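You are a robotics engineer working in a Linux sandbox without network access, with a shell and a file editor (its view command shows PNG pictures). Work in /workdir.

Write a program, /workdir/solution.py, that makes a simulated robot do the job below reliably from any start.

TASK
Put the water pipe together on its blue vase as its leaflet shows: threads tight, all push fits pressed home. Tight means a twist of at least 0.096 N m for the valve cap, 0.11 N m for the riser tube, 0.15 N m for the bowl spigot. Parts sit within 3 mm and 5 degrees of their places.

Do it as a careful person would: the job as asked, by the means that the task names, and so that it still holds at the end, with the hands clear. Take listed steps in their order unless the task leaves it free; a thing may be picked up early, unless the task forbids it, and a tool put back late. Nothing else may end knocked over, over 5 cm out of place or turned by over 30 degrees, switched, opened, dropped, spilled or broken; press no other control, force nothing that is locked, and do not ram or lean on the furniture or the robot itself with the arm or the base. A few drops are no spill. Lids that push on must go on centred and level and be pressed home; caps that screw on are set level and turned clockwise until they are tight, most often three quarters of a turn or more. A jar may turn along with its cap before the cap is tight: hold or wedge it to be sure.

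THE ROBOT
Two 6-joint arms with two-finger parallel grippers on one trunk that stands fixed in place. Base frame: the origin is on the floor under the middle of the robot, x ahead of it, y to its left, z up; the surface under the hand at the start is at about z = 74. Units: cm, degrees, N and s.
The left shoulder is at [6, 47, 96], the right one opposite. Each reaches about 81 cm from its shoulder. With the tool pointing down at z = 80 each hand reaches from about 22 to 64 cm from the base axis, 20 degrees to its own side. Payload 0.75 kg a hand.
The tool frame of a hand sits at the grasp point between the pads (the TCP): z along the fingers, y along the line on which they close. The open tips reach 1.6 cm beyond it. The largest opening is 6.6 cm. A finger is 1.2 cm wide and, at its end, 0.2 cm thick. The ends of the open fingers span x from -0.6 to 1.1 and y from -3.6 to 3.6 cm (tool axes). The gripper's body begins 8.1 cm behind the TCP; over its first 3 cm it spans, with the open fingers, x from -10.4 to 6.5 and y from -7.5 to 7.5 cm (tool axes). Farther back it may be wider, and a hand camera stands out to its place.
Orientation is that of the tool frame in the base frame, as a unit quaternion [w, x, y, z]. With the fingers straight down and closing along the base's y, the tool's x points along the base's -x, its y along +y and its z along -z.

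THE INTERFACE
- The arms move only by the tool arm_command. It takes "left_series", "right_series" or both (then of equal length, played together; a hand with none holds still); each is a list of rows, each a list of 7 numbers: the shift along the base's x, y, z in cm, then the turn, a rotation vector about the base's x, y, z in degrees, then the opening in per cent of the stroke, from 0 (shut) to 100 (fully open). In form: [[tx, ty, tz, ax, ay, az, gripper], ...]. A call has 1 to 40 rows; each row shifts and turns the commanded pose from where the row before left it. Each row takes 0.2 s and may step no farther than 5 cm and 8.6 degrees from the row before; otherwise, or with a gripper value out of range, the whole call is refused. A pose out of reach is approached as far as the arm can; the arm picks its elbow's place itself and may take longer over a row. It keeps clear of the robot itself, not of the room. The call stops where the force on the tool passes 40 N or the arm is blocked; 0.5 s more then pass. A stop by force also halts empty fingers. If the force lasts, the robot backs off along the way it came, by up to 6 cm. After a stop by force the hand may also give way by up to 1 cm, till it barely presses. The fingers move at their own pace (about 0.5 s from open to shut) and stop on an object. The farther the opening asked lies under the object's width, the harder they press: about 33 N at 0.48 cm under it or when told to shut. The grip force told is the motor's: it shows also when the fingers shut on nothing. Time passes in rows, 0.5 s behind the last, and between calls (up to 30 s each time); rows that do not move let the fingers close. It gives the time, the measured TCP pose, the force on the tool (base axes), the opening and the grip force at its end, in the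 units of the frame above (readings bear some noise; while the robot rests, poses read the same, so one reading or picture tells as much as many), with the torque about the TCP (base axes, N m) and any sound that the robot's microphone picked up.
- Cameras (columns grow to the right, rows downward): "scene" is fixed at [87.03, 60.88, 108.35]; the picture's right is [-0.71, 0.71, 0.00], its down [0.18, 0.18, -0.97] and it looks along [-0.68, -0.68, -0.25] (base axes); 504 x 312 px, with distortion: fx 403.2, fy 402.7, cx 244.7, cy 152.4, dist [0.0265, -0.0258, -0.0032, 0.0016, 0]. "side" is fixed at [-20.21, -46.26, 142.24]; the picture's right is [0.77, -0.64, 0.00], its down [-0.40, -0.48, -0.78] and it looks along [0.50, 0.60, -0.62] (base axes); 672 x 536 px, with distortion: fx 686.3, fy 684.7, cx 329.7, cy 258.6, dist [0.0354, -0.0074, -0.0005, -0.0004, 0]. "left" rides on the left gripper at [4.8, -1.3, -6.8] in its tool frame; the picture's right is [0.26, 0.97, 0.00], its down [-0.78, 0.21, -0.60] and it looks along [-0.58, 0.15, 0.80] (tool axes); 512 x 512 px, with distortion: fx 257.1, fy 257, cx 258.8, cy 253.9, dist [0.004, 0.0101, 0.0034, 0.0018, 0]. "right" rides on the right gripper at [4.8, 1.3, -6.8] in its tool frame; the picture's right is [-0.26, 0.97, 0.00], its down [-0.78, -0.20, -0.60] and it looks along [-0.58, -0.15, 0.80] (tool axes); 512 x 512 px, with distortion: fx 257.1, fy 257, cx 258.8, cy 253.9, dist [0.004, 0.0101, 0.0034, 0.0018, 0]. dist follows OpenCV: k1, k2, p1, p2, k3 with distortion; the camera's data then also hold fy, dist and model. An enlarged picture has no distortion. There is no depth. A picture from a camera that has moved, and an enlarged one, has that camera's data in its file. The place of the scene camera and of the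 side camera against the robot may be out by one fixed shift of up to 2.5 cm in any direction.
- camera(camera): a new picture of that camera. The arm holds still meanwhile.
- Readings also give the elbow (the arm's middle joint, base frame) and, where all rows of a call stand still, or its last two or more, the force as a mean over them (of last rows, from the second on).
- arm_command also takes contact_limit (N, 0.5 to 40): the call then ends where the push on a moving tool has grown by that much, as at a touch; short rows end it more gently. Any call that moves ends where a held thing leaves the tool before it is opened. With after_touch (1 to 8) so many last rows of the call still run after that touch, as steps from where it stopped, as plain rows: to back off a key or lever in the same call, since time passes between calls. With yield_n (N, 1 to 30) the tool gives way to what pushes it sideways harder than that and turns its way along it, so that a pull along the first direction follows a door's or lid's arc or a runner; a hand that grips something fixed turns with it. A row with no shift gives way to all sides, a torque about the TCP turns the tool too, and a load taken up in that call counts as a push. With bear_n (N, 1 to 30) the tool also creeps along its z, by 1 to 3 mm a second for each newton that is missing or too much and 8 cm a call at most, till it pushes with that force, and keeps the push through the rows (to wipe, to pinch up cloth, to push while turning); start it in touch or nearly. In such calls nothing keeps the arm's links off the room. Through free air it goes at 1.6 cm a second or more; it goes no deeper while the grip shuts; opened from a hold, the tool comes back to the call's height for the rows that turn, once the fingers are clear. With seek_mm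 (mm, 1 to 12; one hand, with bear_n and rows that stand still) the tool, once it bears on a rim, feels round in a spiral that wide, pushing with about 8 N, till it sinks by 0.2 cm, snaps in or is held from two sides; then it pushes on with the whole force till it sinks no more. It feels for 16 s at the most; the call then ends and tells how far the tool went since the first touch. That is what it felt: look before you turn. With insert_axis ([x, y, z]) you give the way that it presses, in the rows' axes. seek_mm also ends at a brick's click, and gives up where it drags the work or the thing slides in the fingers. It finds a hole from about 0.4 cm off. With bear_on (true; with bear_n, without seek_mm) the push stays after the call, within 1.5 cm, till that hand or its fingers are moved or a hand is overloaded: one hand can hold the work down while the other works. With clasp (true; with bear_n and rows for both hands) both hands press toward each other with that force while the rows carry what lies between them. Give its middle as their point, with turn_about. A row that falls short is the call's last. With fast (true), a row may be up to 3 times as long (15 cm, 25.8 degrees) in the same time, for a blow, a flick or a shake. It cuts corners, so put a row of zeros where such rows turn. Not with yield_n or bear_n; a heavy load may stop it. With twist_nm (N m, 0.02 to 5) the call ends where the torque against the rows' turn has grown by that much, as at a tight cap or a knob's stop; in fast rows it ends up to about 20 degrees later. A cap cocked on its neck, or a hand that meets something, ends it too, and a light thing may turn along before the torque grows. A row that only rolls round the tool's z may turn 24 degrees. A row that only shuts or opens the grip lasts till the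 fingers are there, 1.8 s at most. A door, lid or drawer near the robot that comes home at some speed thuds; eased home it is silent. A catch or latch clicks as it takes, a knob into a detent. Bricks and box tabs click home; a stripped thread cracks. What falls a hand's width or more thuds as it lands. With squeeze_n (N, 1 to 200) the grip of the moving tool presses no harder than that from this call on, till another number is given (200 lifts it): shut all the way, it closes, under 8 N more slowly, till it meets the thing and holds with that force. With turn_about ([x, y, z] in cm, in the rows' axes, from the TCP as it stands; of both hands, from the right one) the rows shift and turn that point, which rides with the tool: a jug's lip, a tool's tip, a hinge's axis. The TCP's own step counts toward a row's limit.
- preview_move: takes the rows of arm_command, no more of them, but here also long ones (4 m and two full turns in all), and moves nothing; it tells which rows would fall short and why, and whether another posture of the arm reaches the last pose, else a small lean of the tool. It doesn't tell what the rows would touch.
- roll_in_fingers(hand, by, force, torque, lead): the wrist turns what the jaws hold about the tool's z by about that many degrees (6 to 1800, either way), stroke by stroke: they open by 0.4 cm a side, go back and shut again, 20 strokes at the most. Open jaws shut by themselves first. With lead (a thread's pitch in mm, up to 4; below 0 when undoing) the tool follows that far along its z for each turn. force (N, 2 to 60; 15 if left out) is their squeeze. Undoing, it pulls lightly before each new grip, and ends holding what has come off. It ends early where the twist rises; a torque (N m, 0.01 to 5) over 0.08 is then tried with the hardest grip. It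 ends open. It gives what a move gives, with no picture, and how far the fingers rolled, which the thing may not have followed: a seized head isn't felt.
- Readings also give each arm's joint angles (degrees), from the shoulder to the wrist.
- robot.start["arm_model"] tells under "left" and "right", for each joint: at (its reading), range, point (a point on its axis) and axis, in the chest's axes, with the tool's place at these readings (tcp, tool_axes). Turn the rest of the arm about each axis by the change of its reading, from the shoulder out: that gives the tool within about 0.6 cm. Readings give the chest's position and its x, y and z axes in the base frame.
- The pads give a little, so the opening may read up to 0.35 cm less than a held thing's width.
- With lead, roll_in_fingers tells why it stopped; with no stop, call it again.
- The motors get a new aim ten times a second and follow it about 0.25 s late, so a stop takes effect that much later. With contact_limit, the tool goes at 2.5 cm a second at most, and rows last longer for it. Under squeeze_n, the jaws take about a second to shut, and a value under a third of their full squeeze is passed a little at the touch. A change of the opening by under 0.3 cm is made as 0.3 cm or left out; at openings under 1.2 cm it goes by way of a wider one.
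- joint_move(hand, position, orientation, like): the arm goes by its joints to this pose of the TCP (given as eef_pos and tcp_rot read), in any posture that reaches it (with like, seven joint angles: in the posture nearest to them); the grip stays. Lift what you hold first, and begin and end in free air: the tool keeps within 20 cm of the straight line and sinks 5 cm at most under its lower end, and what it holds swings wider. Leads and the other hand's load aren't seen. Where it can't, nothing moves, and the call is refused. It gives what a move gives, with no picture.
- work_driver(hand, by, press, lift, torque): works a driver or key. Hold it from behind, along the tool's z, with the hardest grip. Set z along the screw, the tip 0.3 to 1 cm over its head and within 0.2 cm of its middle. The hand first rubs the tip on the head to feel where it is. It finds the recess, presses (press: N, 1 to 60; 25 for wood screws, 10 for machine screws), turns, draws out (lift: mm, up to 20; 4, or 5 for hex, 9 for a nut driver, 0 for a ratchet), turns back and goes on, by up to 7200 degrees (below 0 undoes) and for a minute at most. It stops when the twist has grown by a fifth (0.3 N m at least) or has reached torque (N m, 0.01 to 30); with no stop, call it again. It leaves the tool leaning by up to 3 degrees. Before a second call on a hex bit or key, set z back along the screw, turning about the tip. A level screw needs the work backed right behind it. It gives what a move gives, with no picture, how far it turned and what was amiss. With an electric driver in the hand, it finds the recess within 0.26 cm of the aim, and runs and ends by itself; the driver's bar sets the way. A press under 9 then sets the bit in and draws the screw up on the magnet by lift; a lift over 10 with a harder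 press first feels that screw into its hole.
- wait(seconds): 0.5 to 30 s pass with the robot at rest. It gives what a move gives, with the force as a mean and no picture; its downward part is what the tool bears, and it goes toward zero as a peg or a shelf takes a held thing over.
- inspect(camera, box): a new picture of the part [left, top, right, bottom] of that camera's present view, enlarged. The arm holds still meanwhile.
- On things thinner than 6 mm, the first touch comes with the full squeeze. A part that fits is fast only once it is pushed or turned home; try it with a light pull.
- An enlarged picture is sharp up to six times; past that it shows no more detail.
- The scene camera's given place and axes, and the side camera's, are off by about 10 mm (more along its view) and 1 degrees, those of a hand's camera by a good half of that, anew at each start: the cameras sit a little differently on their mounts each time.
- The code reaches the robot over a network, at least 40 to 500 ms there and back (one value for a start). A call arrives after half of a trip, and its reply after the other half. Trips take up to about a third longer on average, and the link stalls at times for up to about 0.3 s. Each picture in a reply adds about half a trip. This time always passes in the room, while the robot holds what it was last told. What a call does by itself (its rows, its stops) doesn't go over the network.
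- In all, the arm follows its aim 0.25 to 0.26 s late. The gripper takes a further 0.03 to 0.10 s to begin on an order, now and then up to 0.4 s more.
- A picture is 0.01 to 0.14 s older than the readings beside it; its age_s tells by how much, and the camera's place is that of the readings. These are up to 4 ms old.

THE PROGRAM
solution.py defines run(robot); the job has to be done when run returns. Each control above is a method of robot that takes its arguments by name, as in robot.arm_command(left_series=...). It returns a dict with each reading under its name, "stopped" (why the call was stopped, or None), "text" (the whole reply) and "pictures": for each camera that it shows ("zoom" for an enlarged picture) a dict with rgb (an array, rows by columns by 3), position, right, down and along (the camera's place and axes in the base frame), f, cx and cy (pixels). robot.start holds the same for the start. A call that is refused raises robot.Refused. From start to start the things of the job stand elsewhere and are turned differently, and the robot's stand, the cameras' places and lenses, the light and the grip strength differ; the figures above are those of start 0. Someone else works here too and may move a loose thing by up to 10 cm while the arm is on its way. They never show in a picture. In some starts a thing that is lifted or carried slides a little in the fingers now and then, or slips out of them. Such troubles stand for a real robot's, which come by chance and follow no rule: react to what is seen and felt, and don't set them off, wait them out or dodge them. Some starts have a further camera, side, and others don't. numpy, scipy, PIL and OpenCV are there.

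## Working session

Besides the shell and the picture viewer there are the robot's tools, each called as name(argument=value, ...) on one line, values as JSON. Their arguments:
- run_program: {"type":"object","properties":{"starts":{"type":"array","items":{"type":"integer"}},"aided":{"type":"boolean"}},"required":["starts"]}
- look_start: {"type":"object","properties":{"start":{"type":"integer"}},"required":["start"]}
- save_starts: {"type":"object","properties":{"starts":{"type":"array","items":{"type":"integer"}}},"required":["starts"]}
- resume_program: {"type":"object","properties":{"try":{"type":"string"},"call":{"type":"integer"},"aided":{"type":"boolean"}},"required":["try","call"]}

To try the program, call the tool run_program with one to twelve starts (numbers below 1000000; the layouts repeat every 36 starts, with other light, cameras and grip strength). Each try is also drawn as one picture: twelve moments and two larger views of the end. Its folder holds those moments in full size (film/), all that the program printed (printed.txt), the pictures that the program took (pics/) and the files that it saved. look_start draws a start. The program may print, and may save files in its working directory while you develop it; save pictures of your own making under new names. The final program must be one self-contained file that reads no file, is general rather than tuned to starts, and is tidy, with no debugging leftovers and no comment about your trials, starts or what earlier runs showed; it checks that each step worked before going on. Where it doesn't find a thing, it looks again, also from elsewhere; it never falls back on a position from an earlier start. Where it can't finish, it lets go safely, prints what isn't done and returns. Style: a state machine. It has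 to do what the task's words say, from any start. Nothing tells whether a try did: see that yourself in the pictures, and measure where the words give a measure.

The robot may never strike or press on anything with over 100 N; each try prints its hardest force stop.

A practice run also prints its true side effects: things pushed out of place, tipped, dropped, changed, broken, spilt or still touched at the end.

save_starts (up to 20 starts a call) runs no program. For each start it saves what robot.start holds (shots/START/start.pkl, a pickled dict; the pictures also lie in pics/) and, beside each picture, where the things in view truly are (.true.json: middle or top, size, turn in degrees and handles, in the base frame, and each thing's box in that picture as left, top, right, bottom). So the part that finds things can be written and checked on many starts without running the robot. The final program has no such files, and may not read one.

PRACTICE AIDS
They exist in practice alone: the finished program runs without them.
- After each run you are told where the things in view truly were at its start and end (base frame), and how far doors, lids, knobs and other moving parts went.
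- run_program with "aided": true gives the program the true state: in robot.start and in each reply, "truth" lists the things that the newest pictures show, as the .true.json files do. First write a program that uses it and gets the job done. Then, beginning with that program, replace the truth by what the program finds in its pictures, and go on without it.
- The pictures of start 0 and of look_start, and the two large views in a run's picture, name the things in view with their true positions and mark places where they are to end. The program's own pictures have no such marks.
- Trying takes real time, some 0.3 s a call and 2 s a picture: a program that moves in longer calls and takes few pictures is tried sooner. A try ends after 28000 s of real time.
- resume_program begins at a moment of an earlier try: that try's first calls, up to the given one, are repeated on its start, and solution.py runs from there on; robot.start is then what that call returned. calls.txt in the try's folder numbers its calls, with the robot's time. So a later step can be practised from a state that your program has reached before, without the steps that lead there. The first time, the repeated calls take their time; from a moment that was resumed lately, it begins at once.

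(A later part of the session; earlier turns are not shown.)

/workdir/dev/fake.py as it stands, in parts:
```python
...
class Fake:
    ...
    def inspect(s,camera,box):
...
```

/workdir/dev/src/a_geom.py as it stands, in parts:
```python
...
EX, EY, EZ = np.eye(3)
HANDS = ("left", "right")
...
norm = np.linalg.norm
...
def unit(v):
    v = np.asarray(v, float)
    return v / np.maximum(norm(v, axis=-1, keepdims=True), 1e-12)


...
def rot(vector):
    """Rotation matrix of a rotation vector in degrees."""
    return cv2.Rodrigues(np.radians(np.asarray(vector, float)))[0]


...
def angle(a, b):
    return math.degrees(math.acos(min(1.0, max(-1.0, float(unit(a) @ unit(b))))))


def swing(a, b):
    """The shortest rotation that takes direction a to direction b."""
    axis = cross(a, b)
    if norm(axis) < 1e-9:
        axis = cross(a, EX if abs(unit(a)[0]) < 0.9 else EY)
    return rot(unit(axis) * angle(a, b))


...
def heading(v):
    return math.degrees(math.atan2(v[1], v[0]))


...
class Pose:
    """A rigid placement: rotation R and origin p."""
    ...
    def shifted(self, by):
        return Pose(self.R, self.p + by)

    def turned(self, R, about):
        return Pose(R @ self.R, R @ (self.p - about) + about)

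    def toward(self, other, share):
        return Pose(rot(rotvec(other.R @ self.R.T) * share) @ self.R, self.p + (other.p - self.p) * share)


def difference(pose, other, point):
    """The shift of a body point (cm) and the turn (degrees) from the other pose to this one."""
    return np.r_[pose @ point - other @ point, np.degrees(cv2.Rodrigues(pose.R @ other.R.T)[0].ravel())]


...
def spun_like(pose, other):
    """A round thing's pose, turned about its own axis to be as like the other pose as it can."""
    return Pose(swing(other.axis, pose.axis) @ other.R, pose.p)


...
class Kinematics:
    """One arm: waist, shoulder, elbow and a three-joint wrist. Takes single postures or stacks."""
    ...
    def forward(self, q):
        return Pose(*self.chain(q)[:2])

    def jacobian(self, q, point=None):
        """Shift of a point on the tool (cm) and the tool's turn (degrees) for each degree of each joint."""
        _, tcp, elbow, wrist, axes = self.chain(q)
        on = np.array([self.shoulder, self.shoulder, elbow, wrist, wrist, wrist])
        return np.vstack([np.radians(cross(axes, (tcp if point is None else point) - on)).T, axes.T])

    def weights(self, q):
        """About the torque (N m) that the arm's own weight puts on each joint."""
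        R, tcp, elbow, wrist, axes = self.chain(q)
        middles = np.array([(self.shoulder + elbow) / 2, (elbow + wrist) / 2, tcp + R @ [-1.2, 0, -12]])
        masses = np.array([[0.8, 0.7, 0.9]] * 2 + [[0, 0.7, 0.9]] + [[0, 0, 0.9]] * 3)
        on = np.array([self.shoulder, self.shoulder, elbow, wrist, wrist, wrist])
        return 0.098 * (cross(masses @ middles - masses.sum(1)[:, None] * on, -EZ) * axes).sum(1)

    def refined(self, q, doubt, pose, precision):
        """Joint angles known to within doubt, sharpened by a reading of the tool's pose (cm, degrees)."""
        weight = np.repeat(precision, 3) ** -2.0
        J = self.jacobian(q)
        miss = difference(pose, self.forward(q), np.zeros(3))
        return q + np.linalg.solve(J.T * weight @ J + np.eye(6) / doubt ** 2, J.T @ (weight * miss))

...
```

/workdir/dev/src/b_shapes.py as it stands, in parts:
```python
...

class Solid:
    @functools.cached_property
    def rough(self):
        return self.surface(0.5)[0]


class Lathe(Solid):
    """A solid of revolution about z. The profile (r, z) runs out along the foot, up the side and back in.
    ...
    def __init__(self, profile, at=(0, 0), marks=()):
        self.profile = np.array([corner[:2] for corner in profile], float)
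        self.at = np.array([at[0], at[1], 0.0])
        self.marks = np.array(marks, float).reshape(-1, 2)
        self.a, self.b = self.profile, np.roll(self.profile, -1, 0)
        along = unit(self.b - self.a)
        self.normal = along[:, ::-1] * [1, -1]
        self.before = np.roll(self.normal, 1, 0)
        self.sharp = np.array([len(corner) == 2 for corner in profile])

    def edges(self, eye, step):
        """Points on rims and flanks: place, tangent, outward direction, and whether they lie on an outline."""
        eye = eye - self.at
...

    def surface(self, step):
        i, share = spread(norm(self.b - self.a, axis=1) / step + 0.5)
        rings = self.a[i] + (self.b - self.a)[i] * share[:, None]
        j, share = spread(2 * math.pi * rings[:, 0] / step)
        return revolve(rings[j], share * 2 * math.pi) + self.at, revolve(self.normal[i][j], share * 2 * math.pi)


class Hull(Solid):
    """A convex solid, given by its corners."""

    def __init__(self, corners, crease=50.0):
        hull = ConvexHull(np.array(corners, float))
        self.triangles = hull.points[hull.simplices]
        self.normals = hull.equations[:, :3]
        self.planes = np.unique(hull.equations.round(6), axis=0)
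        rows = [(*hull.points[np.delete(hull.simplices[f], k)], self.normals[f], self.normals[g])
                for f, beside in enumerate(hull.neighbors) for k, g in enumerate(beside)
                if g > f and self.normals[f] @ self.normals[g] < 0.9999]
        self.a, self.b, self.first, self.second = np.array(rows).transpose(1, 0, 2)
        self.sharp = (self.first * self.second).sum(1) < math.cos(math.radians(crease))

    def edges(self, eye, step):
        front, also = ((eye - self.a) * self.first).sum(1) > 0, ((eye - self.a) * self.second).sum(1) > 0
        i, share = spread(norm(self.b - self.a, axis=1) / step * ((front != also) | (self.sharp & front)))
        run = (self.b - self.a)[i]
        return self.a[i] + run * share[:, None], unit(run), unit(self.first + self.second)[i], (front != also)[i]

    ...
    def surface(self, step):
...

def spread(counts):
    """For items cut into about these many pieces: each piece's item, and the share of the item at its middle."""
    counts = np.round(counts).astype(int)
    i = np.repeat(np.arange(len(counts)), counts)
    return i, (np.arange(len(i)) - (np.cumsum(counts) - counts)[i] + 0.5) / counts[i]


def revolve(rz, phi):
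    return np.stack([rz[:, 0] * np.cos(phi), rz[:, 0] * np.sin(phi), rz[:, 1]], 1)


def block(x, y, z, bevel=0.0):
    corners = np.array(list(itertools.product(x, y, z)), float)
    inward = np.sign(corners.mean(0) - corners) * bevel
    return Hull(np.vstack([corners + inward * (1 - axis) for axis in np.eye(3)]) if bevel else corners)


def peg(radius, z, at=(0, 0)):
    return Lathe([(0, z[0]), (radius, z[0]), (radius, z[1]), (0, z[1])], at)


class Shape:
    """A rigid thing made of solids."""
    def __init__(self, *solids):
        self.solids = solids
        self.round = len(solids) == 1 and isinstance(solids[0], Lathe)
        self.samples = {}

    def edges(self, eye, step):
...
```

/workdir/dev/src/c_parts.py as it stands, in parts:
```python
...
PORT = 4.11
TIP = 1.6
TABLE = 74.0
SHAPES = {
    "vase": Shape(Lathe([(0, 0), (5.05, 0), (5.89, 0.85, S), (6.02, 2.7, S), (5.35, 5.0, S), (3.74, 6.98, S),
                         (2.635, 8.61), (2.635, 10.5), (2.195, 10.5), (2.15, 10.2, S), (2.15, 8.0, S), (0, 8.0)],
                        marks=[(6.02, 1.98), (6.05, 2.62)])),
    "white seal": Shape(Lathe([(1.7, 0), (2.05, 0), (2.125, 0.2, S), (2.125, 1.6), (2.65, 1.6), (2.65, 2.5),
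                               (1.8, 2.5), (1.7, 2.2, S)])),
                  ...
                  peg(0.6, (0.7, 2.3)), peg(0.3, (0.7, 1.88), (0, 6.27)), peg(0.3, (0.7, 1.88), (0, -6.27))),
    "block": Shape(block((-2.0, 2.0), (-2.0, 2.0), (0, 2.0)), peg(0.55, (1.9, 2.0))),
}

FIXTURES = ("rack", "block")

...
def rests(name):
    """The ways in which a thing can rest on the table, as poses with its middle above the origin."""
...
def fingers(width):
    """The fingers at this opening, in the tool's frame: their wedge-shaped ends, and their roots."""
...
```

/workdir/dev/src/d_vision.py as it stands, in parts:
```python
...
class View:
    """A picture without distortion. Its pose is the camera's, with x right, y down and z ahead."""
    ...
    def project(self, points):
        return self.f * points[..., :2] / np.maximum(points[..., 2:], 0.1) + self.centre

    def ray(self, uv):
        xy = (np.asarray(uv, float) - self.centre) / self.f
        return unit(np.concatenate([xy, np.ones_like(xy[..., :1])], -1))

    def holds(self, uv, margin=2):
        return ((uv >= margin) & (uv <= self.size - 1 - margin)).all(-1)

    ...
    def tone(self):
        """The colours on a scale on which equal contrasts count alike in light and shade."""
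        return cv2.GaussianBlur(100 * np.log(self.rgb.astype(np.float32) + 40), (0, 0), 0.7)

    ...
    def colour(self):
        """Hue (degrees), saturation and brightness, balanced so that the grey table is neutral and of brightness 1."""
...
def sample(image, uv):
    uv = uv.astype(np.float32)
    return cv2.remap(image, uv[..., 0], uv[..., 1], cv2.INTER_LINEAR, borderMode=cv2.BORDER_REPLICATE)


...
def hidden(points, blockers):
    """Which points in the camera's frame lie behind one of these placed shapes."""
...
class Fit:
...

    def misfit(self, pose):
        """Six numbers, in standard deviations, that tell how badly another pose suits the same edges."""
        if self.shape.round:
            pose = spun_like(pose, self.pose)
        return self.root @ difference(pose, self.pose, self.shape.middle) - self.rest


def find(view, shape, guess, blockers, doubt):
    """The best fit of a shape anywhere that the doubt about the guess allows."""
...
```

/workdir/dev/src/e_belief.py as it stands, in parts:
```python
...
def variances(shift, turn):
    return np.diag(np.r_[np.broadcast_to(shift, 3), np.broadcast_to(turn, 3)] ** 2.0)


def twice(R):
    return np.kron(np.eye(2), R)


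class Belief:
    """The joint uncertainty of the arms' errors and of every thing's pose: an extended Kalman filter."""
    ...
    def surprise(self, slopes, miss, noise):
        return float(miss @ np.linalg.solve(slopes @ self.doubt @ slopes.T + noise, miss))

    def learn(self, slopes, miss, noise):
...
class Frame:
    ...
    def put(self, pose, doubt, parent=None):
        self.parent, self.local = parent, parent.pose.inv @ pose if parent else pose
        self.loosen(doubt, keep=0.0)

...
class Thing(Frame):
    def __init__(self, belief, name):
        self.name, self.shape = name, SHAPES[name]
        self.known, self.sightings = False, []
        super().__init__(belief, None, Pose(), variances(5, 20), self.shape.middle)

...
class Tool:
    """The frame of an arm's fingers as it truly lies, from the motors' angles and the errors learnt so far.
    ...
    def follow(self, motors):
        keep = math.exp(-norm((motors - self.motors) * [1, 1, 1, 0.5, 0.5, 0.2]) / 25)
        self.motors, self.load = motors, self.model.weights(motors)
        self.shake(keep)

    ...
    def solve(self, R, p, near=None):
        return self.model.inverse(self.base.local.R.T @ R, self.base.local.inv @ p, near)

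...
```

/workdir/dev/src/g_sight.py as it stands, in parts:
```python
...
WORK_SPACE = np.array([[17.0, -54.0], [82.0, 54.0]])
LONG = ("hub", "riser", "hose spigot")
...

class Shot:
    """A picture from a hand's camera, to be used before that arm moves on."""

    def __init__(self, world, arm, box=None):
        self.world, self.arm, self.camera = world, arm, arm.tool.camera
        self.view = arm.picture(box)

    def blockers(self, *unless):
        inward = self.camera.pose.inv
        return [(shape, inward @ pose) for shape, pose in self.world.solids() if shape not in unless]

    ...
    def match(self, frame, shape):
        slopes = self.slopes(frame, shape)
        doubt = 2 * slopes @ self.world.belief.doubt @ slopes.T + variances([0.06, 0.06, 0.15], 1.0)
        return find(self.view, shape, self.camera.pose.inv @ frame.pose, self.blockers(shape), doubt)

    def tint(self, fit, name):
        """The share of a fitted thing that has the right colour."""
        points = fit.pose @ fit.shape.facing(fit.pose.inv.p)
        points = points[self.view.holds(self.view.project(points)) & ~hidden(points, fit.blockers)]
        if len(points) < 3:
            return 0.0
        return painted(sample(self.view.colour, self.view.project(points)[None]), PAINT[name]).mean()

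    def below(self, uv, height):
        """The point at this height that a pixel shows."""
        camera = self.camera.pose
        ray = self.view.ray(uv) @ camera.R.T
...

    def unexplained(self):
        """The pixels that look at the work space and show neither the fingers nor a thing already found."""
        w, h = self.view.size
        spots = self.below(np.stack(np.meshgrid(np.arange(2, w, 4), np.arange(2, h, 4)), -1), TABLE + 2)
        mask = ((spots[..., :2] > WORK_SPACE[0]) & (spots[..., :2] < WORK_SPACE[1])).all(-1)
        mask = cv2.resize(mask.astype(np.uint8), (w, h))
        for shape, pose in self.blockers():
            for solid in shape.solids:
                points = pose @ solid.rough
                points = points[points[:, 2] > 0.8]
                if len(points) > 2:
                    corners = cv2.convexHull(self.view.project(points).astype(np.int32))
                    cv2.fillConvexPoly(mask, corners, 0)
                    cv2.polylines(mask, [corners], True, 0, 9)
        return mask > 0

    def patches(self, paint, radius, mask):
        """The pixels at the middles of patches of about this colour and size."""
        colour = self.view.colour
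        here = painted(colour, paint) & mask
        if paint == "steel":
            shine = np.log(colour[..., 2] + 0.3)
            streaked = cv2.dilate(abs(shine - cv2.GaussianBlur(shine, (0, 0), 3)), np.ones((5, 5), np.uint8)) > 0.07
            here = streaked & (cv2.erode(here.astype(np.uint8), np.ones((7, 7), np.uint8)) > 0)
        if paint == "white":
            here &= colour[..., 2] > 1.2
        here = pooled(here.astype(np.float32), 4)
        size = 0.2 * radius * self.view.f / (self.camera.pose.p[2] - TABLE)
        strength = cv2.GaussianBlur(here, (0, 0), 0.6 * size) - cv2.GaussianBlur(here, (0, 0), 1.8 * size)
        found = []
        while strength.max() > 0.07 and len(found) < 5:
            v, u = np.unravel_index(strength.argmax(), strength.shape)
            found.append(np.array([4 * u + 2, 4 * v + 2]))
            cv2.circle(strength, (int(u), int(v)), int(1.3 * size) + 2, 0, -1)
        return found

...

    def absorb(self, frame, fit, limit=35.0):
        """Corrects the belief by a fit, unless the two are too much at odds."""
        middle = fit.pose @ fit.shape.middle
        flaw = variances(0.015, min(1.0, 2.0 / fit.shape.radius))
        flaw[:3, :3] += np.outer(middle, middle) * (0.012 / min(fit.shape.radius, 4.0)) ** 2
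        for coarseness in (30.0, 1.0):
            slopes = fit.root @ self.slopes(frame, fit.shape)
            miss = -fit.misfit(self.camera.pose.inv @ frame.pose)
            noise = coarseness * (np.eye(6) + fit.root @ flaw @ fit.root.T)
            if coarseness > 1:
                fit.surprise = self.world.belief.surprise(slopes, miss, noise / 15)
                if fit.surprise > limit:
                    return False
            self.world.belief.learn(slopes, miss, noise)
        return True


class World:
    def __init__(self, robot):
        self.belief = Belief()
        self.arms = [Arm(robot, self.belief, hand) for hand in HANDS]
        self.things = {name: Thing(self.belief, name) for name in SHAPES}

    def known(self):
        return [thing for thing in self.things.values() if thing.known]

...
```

```bash
cd /workdir/dev; cat > src/f_arm.py <<'E'


# ---------------------------------------------------------------- moving an arm

class Trouble(Exception):
    """A step did not work out; the message tells what was seen or felt."""


class Arm:
    """Drives one arm to true postures, allowing for the give (degrees per N m) and the drag in its joints."""

    STROKE = 6.6
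    GIVE = np.array([0.3, 0.155, 0.17, 0.7, 0.35, 1.0])
    DRAG = np.array([0.27, 0.1, 0.1, 0.15, 0.15, 0.35])
    DRAG_UNDER_LOAD = np.array([0.0, 0.08, 0.11, 0.0, 0.0, 0.0])

    def __init__(self, robot, belief, hand):
        self.robot, self.hand, self.other = robot, hand, None
        self.model = Kinematics(robot.start, hand)
        motors = self.read(robot.start)
        self.lens = View.of(robot.start["pictures"][hand])
        self.tool = Tool(belief, self.model, motors, self.model.forward(motors).inv @ self.lens.pose)
        self.sense, self.opening, self.held = np.zeros(6), self.STROKE, None
        self.aim = self.lead(motors)

    def read(self, reply):
        self.width, self.force = reply[self.hand + "_width"], np.array(reply[self.hand + "_force"])
        self.torque = np.array(reply[self.hand + "_wrist_torque"])
        axes = Rotation.from_quat(np.roll(reply[self.hand + "_tcp_rot"], -1)).as_matrix()
        motors = np.array(reply[self.hand + "_joint angles"])[Kinematics.MOVING]
        return self.model.refined(motors, 0.03, Pose(axes, reply[self.hand + "_eef_pos"]), (0.02, 0.06))

    def heed(self, reply):
        for arm in (self, self.other):
            arm.tool.follow(arm.read(reply))
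        return reply

    def picture(self, box=None):
        if box is None:
            view = View.of(self.robot.camera(camera=self.hand)["pictures"][self.hand])
        else:
            view = View.of(self.robot.inspect(camera=self.hand, box=box)["pictures"]["zoom"])
        self.tool.follow(self.model.refined(self.tool.motors, 0.2, view.pose @ self.tool.mount.inv, (0.01, 0.03)))
        return view

    def box_round(self, point, radius):
        """The square of the camera's picture that shows a ball in the room."""
        uv = self.lens.project(self.tool.camera.pose.inv @ point + radius * np.vstack([np.eye(3), -np.eye(3)]))
        half = int(np.clip(0.55 * np.ptp(uv, axis=0).max(), 43, self.lens.size.min() // 2))
        u, v = np.clip(uv.mean(0), half, self.lens.size - half).astype(int).tolist()
        return [u - half, v - half, u + half, v + half]

    def lead(self, motors, push=np.zeros(3)):
        """The aim that takes the motors to these angles, with the tool pushing with a force (N)."""
        push = push + EZ * (WEIGHTS.get(self.held.name, 0.3) if self.held else 0.0)
        load = self.model.weights(motors) - 0.01 * np.degrees(push @ self.model.jacobian(motors)[:3])
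        return motors - self.GIVE * load + self.sense * (self.DRAG + self.DRAG_UNDER_LOAD * abs(load))

    def resync(self):
        self.aim = self.lead(self.tool.motors)

    def play(self, aims, pace, **options):
        """Takes the aim through these motor angles, at up to pace cm a row."""
        rows, before = [], self.model.forward(self.aim)
        for aim in aims:
            rates = [self.model.jacobian(q) @ (aim - self.aim) for q in np.linspace(self.aim, aim, 5)]
            count = int(max(max(norm(rate[:3]) / pace, norm(rate[3:]) / 7.8) for rate in rates)) + 1
            for pose in map(self.model.forward, np.linspace(self.aim, aim, count + 1)[1:]):
                rows.append([*difference(pose, before, np.zeros(3)).tolist(), 100 * self.opening / self.STROKE])
                before = pose
            self.aim = aim
        for start in range(0, len(rows), 40):
            reply = self.heed(self.robot.arm_command(**{self.hand + "_series": rows[start:start + 40]}, **options))
            if reply["stopped"]:
                self.resync()
                return reply["stopped"]
        return None

    def move(self, postures, pace=4.0, free=True):
        """Goes through true postures: in free air, or else with the tool perhaps held up by what it touches."""
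        aims, motors = [], self.tool.motors
        for goal in map(self.tool.motors_for, postures):
            sense, self.sense = self.sense, np.clip(self.sense + (goal - motors) / 0.06, -1, 1)
            if abs(sense - self.sense)[:3].max() > 1:
                aims.append(self.lead(motors))
            aims.append(self.lead(goal))
            motors = goal
        stopped = self.play(aims + aims[-1:], pace)
        if free:
            self.resync()
            if stopped:
                raise Trouble(f"the {self.hand} arm was stopped: {stopped}")
        return stopped

    def glide(self, pose, pace=1.0, free=True):
        """Takes the tool to a pose along a straight line."""
        here = self.tool.pose
        shares = np.linspace(0, 1, int(norm(pose.p - here.p) / 2.5) + 2)[1:]
        solved = [self.tool.solve(step.R, step.p, self.tool.q) for step in (here.toward(pose, s) for s in shares)]
        if min(room for _, room in solved) < -4:
            raise Trouble(f"a place is beyond the reach of the {self.hand} arm")
        return self.move([q for q, _ in solved], pace, free)

    def reach(self, pose, within, point=PINCH, pace=1.0):
        """Glides to a pose and corrects, until a point of the tool is within so many cm of its place."""
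        for _ in range(5):
            if norm((pose @ point - self.tool.pose @ point) * [1, 1, 0.6]) < within:
                break
            self.glide(pose, pace)

    def set_fingers(self, opening, **options):
        self.opening = float(np.clip(opening, 0.0, self.STROKE))
        return self.play([self.aim], 1.0, **options)
E
python3 - <<'E'
import re
p='src/c_parts.py'; s=open(p).read()
s=s.replace('''    "block": Shape(block((-2.0, 2.0), (-2.0, 2.0), (0, 2.0)), peg(0.55, (1.9, 2.0))),
''','''    "block": Shape(block((-2.0, 2.0), (-2.0, 2.0), (0, 2.0)), peg(0.55, (1.9, 2.0))),
    "leaflet": Shape(Hull([(x, y, z) for x, z in ((-7.7, 0), (-7.2, 0), (7.6, 26.5), (8.1, 26.5)) for y in (-21, 21)])),
''')
s=s.replace('FIXTURES = ("rack", "block")','FIXTURES = ("rack", "block", "leaflet")\nWEIGHTS = {"vase": 5.0, "hub": 2.0, "dish": 1.0, "head": 0.8}')
s=s.replace('TIP = 1.6\n','TIP = 1.6\nPINCH = np.array([0.3, 0.0, 1.2])\n')
open(p,'w').write(s)
p='src/b_shapes.py'; s=open(p).read()
old=s[s.index('    def surface(self, step):\n        low, high = self.triangles'):s.index('def spread(')]
new='''    def surface(self, step):
        points, normals = [], []
        for (a, b, c), normal in zip(self.triangles, self.normals):
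            n = int(1.5 * max(norm(b - a), norm(c - a), norm(c - b)) / step) + 1
            i, j = np.triu_indices(n + 1)
            points.append(a + np.outer(i, b - a) / n + np.outer(j - i, c - a) / n)
            normals.append(np.tile(normal, (len(i), 1)))
        points = np.vstack(points)
        keep = np.unique(np.round(points / step) @ [1e6, 1e3, 1], return_index=True)[1]
        return points[keep], np.vstack(normals)[keep]


'''
s=s.replace(old,new)
s=s.replace('''class Solid:
    @functools.cached_property
    def rough(self):
        return self.surface(0.5)[0]


class Lathe(Solid):''','class Lathe:').replace('class Hull(Solid):','class Hull:')
s=s.replace('''        self.sharp = np.array([len(corner) == 2 for corner in profile])
''','''        self.sharp = np.array([len(corner) == 2 for corner in profile])
        i, share = spread(np.full(len(profile), 24))
        self.corners = revolve(self.profile[i], share * 2 * math.pi) + self.at
''')
s=s.replace('''        self.triangles = hull.points[hull.simplices]
''','''        self.corners, self.triangles = hull.points, hull.points[hull.simplices]
''')
s=s[:s.index('\n    @functools.cached_property\n    def middle')]
s=s.replace('''        self.samples = {}
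''','''        self.samples, self.corners = {}, np.vstack([solid.corners for solid in solids])
        self.height = self.corners[:, 2].max()
        self.middle = EZ * (self.corners[:, 2].min() + self.height) / 2
        self.radius = norm(self.corners - self.middle, axis=1).max()
''')
open(p,'w').write(s)
E
python3 -c "
from lib import *
for k,s in SHAPES.items(): print(k,s.middle,round(s.radius,2),len(s.surface(.4)[0]),[round(angle(r.axis,EZ)) for r in rests(k)])
"
```

```text
vase [0.   0.   5.25] 7.35 3148 [0]
white seal [0.   0.   1.25] 2.93 688 [0, 90, 69, 180]
hub [0.   0.   6.05] 8.02 1666 [0, 90, 90, 90, 180]
ball [0.  0.  0.6] 0.6 72 [0]
black seal [0.  0.  0.9] 1.46 168 [0, 90, 68, 180]
valve cap [0. 0. 1.] 1.63 187 [0, 180, 90]
hose spigot [0.   0.   2.05] 2.11 185 [0, 90, 180, 101]
riser [0.  0.  4.2] 4.43 350 [0, 98]
collar [0.  0.  1.3] 2.21 320 [0, 180, 107]
bead [0.  0.  1.5] 1.93 436 [0, 180, 101, 134, 79, 46]
dish [0.  0.  0.8] 6.04 1926 [0, 180]
bowl spigot [0.  0.  1.4] 1.94 259 [0, 180, 90, 113]
orange seal [0. 0. 1.] 1.88 296 [0, 180, 90, 113]
head [0.  0.  2.6] 3.74 926 [0, 77, 180]
lid [0.   0.   1.65] 2.97 594 [0, 180, 133]
rack [0.   0.   4.38] 11.6 3104 [0]
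block [0. 0. 1.] 3.0 427 [0]
leaflet [ 0.    0.   13.25] 26.12 18602 [0]
```

```bash
cd /workdir/dev; python3 - <<'E'
p='src/g_sight.py'; s=open(p).read()
old=s[s.index('    def unexplained(self):'):s.index('    def patches(')]
new='''    def beside(self, solids):
        """The pixels that look at the work space and show none of these placed shapes."""
        w, h = self.view.size
        spots = self.below(np.stack(np.meshgrid(np.arange(2, w, 4), np.arange(2, h, 4)), -1), TABLE + 2)
        mask = ((spots[..., :2] > WORK_SPACE[0]) & (spots[..., :2] < WORK_SPACE[1])).all(-1)
        mask = cv2.resize(mask.astype(np.uint8), (w, h))
        for shape, pose in solids:
            for solid in shape.solids:
                points = pose @ solid.corners
                if (points[:, 2] > 0.8).sum() > 2:
                    points[:, 2] = np.maximum(points[:, 2], 0.8)
                    corners = cv2.convexHull(self.view.project(points).astype(np.int32))
                    cv2.fillConvexPoly(mask, corners, 0)
                    cv2.polylines(mask, [corners], True, 0, 9)
        return mask > 0

'''
s=s.replace(old,new)
old=s[s.index('    def absorb(self'):s.index('        middle = fit.pose @ fit.shape.middle')]
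s=s.replace(old,'''    def sheet(self):
        """The pose of the leaflet, as a sheet brighter than all round it, and how many cm of its border agree."""
        shine = cv2.dilate(self.view.tone.min(2), np.ones((3, 3), np.uint8))
        free = np.ones(self.view.size[::-1], np.uint8)
        rays = self.view.ray(np.stack(np.meshgrid(*map(np.arange, self.view.size // 8)), -1).reshape(-1, 2) * 8 + 4)
        free = ~hidden(20 * rays, self.blockers()[:4]).reshape(self.view.size[::-1] // 8)
        foot, top = SHAPES["leaflet"].corners[[0, 4]] * [1, 0, 1]
        up, long = unit(top - foot), norm(top - foot)
        border = [(foot + y * EY + s * long * up, up * (2 * s - 1)) for y in range(-18, 19, 4) for s in (0, 1)]
        border += [(foot + 21 * s * EY + h * up, s * EY) for h in range(3, 30, 4) for s in (1, -1)]
        points = np.array([[point - 0.6 * out, point + 0.9 * out] for point, out in border])
        spots = np.stack(np.meshgrid(np.arange(55, 92, 0.8), np.arange(-35, 30, 1.0), [TABLE]), -1).reshape(-1, 3)
        found = []
        for yaw in range(-14, 15, 2):
            uv = self.view.project(self.camera.pose.inv @ (points @ rot(EZ * yaw).T + spots[:, None, None]))
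            u, v = np.moveaxis(np.clip(uv, 0, self.view.size - 1).astype(int), -1, 0)
            agree = np.clip((shine[v, u] @ [1, -1]) / 10, 0, 1) - 0.5
            length = 8 * (agree * (self.view.holds(uv) & free[v // 8, u // 8]).all(-1)).sum(1)
            found.append((length.max(), Pose(rot(EZ * yaw), spots[length.argmax()])))
        return max(found, key=first)

'''+old)
s=s.replace("        free = np.ones(self.view.size[::-1], np.uint8)\n","")
s=s[:s.index('class World:')]+'''class Chart:
    """What the pictures have shown of the table top, in squares of 1 cm."""

    def __init__(self):
        x, y = np.meshgrid(*(np.arange(low, high + 1) for low, high in WORK_SPACE.T), indexing="ij")
        self.spots = np.stack([x, y, np.full(x.shape, TABLE)], -1)
        self.seen, self.bare, self.searched = np.zeros((3, *x.shape))

    def add(self, shot):
        points = shot.camera.pose.inv @ self.spots
        uv = shot.view.project(points)
        seen = shot.view.holds(uv) & (sample(shot.beside(shot.blockers()).astype(np.float32), uv) > 0.5)
        seen = seen * np.clip((60 - norm(points, axis=-1)) / 20, 0, 1)
        self.seen += seen
        self.searched += seen
        self.bare += seen * (sample(shot.view.colour, uv)[..., 1] < 0.22)

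    def away(self, squares):
        """For each square, the distance to the nearest of these."""
        return ndimage.distance_transform_edt(~squares) if squares.any() else np.full(squares.shape, 99.0)

    def clutter(self):
        """Squares on which something other than the table or a known thing was seen."""
        return ndimage.binary_opening((self.seen > 0.3) & (self.bare < 0.1 * self.seen), np.ones((2, 2)))

    def read(self, values, points):
        return ndimage.map_coordinates(values, np.moveaxis(points[..., :2] - WORK_SPACE[0], -1, 0), order=1, mode="nearest")


class World:
    def __init__(self, robot):
        self.belief, self.chart = Belief(), Chart()
        self.arms = [Arm(robot, self.belief, hand) for hand in HANDS]
        self.arms[0].other, self.arms[1].other = self.arms[::-1]
        self.things = {name: Thing(self.belief, name) for name in SHAPES}

    def known(self):
        return [thing for thing in self.things.values() if thing.known]

    def solids(self):
        hands = [(shape, arm.tool.pose) for arm in self.arms for shape in fingers(round(arm.width, 2))]
        return hands + [(thing.shape, thing.pose) for thing in self.known()]

    def pin(self, thing, pose, shift, turn, limit=20.0):
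        """Learns that a thing has a pose, along those of the room's axes for which the deviation is small."""
        slopes, noise = thing.slopes(thing.middle), variances(shift, turn)
        miss = difference(pose, thing.pose, thing.pivot)
        if self.belief.surprise(slopes, miss, noise) < limit:
            self.belief.learn(slopes, miss, noise)

    def settle(self, thing):
        """Learns that a thing rests on the table, if it seems to."""
        pose = resting(thing.name, thing.pose)
        upright = abs(pose.axis[2]) > 0.99
        self.pin(thing, pose, [9, 9, 0.02 if upright else 0.06], [0.1, 0.1, 90] if upright else 90, limit=14.0)

    def doubt_between(self, frame, other, point):
        slopes = frame.slopes(point) - other.slopes(point)
        return slopes @ self.belief.doubt @ slopes.T

    def check(self, shot, thing):
        """Looks for a thing where it should be: the fit if it is there, None if it is out of sight, else False."""
        fit = shot.match(thing, thing.shape)
        if fit.share < 0.3 and fit.outline.length < 10:
            return None
        if fit.score < 0.36 or shot.tint(fit, thing.name) < 0.25 or not shot.absorb(thing, fit):
            return False if fit.share > 0.6 else None
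        thing.sightings.append(unit(shot.camera.pose.p - thing.middle))
        return fit

    def review(self, shot):
        """Checks the known things in a picture, and forgets those that are missed more often than seen."""
        for thing in sorted(self.known(), key=lambda thing: -thing.shape.radius):
            if thing.name in PAINT and shot.view.holds(shot.view.project(shot.camera.pose.inv @ thing.middle)):
                if self.check(shot, thing) is False and not thing.parent:
                    thing.misses += 1
                    thing.known = thing.misses < len(thing.sightings)

    def scan(self, shot, paints, fallen):
        """Looks in a picture for the missing things of these colours."""
        for paint in paints:
            for name in PAINTS[paint][3]:
                if self.things[name].known:
                    continue
                mask = shot.beside(shot.blockers(*[SHAPES["rack"], SHAPES["block"]] * (paint in ("red", "steel") or fallen)))
                radius = min(SHAPES[name].radius, 5.0)
                leads = [shot.guesses(name, uv, 1.0 + 0.6 * radius, fallen)[0] for uv in shot.patches(paint, radius, mask)]
                for score, _, pose in sorted(leads, key=first, reverse=True)[:2]:
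                    if score > (0.27 if name in LONG else 0.33) and not self.things[name].known:
                        self.identify(shot.arm, name, pose, fallen)

    def identify(self, arm, name, pose, fallen):
        """Takes a close picture of what may be a missing thing, and weighs it against the others of its colour."""
        spot = pose @ SHAPES[name].middle
        shot = Shot(self, arm, arm.box_round(spot, SHAPES[name].radius + 1.2))
        camera = shot.camera.pose
        uv, fits = shot.view.project(camera.inv @ spot), []
        doubt = twice(camera.R.T) @ variances([0.5, 0.5, 0.9], 5.0) @ twice(camera.R)
        for rival in PAINTS[PAINT[name]][3]:
            shape = SHAPES[rival]
            if self.things[rival].known and norm(self.things[rival].middle - spot) > shape.radius:
                continue
            guesses = shot.guesses(rival, uv, 1.0 + abs(shape.radius - SHAPES[name].radius), fallen or shape.radius < 2.5)
            for score, _, guess in guesses[:2]:
                for spin in (0, 180) if rival == "hub" else (0,):
                    if score > max(0.26, guesses[0][0] - 0.08):
                        fit = find(shot.view, shape, camera.inv @ guess @ Pose(rot(EZ * spin)), shot.blockers(shape), doubt)
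                        if fit.share > 0.6 and fit.weakest() > 0.15 and shot.tint(fit, rival) > 0.3:
                            fits.append(((fit.score - 0.25) * fit.outline.length ** 0.4, rival, fit))
        if fits:
            _, name, fit = max(fits, key=first)
            if not self.things[name].known and fit.score > 0.44:
                self.admit(shot, self.things[name], fit)

    def admit(self, shot, thing, fit):
        pose = shot.camera.pose @ fit.pose
        if thing.name == "ball" or thing.name == "bead" and pose.axis[2] < 0:
            pose = pose.turned(swing(pose.axis, EZ if thing.name == "ball" else -pose.axis), pose @ thing.pivot)
        thing.put(pose, variances(4.0, 12.0))
        thing.known, thing.misses, thing.sightings = True, 0, [unit(shot.camera.pose.p - thing.middle)]
        shot.absorb(thing, fit)
        if thing.name in ("vase", "dish", "head") + FIXTURES:
            self.settle(thing)

    def seek_leaflet(self, arm):
        length, pose = Shot(self, arm).sheet()
        leaflet = self.things["leaflet"]
        if length > max([36, *leaflet.sightings]):
            leaflet.put(pose, variances(1.0, 2.0))
            leaflet.known, leaflet.sightings = True, [length]
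'''
s=s.replace('''class Shot:''','''def resting(name, pose):
    """The pose nearest to this one in which a thing rests on the table."""
    middle = pose @ SHAPES[name].middle
    rest = min(rests(name), key=lambda rest: abs(angle(rest.axis, EZ) - angle(pose.axis, EZ)))
    axis = rot(EZ * (heading(pose.axis) - heading(rest.axis))) @ rest.axis
    return pose.turned(swing(pose.axis, axis), middle).shifted(EZ * (rest @ SHAPES[name].middle - middle))


class Shot:''')
open(p,'w').write(s)
p='src/e_belief.py'; s=open(p).read()
s=s.replace("self.known, self.sightings = False, []","self.known, self.sightings, self.misses = False, [], 0")
open(p,'w').write(s)
p='src/d_vision.py'; s=open(p).read()
s=s.replace('''    def misfit(self, pose):''','''    def weakest(self):
        """The least agreement among the halves of the outline, and among its lengthwise and crosswise edges."""
        uv = self.outline.uv - self.outline.uv.mean(0)
        axes = np.linalg.svd(uv, full_matrices=False)[2]
        halves = [*(axes @ uv.T > 0), abs(self.outline.normal @ axes[0]) > 0.7]
        return min(self.agreement[part].sum() / (part.sum() + 0.1) for half in halves for part in (half, ~half))

    def misfit(self, pose):''')
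s=s.replace('''        if self.shape.round:
            pose = spun_like(pose, self.pose)
''','''        if angle(pose.axis, self.pose.axis) > 45:
            pose = pose.turned(swing(pose.axis, -pose.axis), pose @ self.shape.middle)
        if self.shape.round:
            pose = spun_like(pose, self.pose)
''') if 0 else s
open(p,'w').write(s)
E
```

```text
(no output)
```

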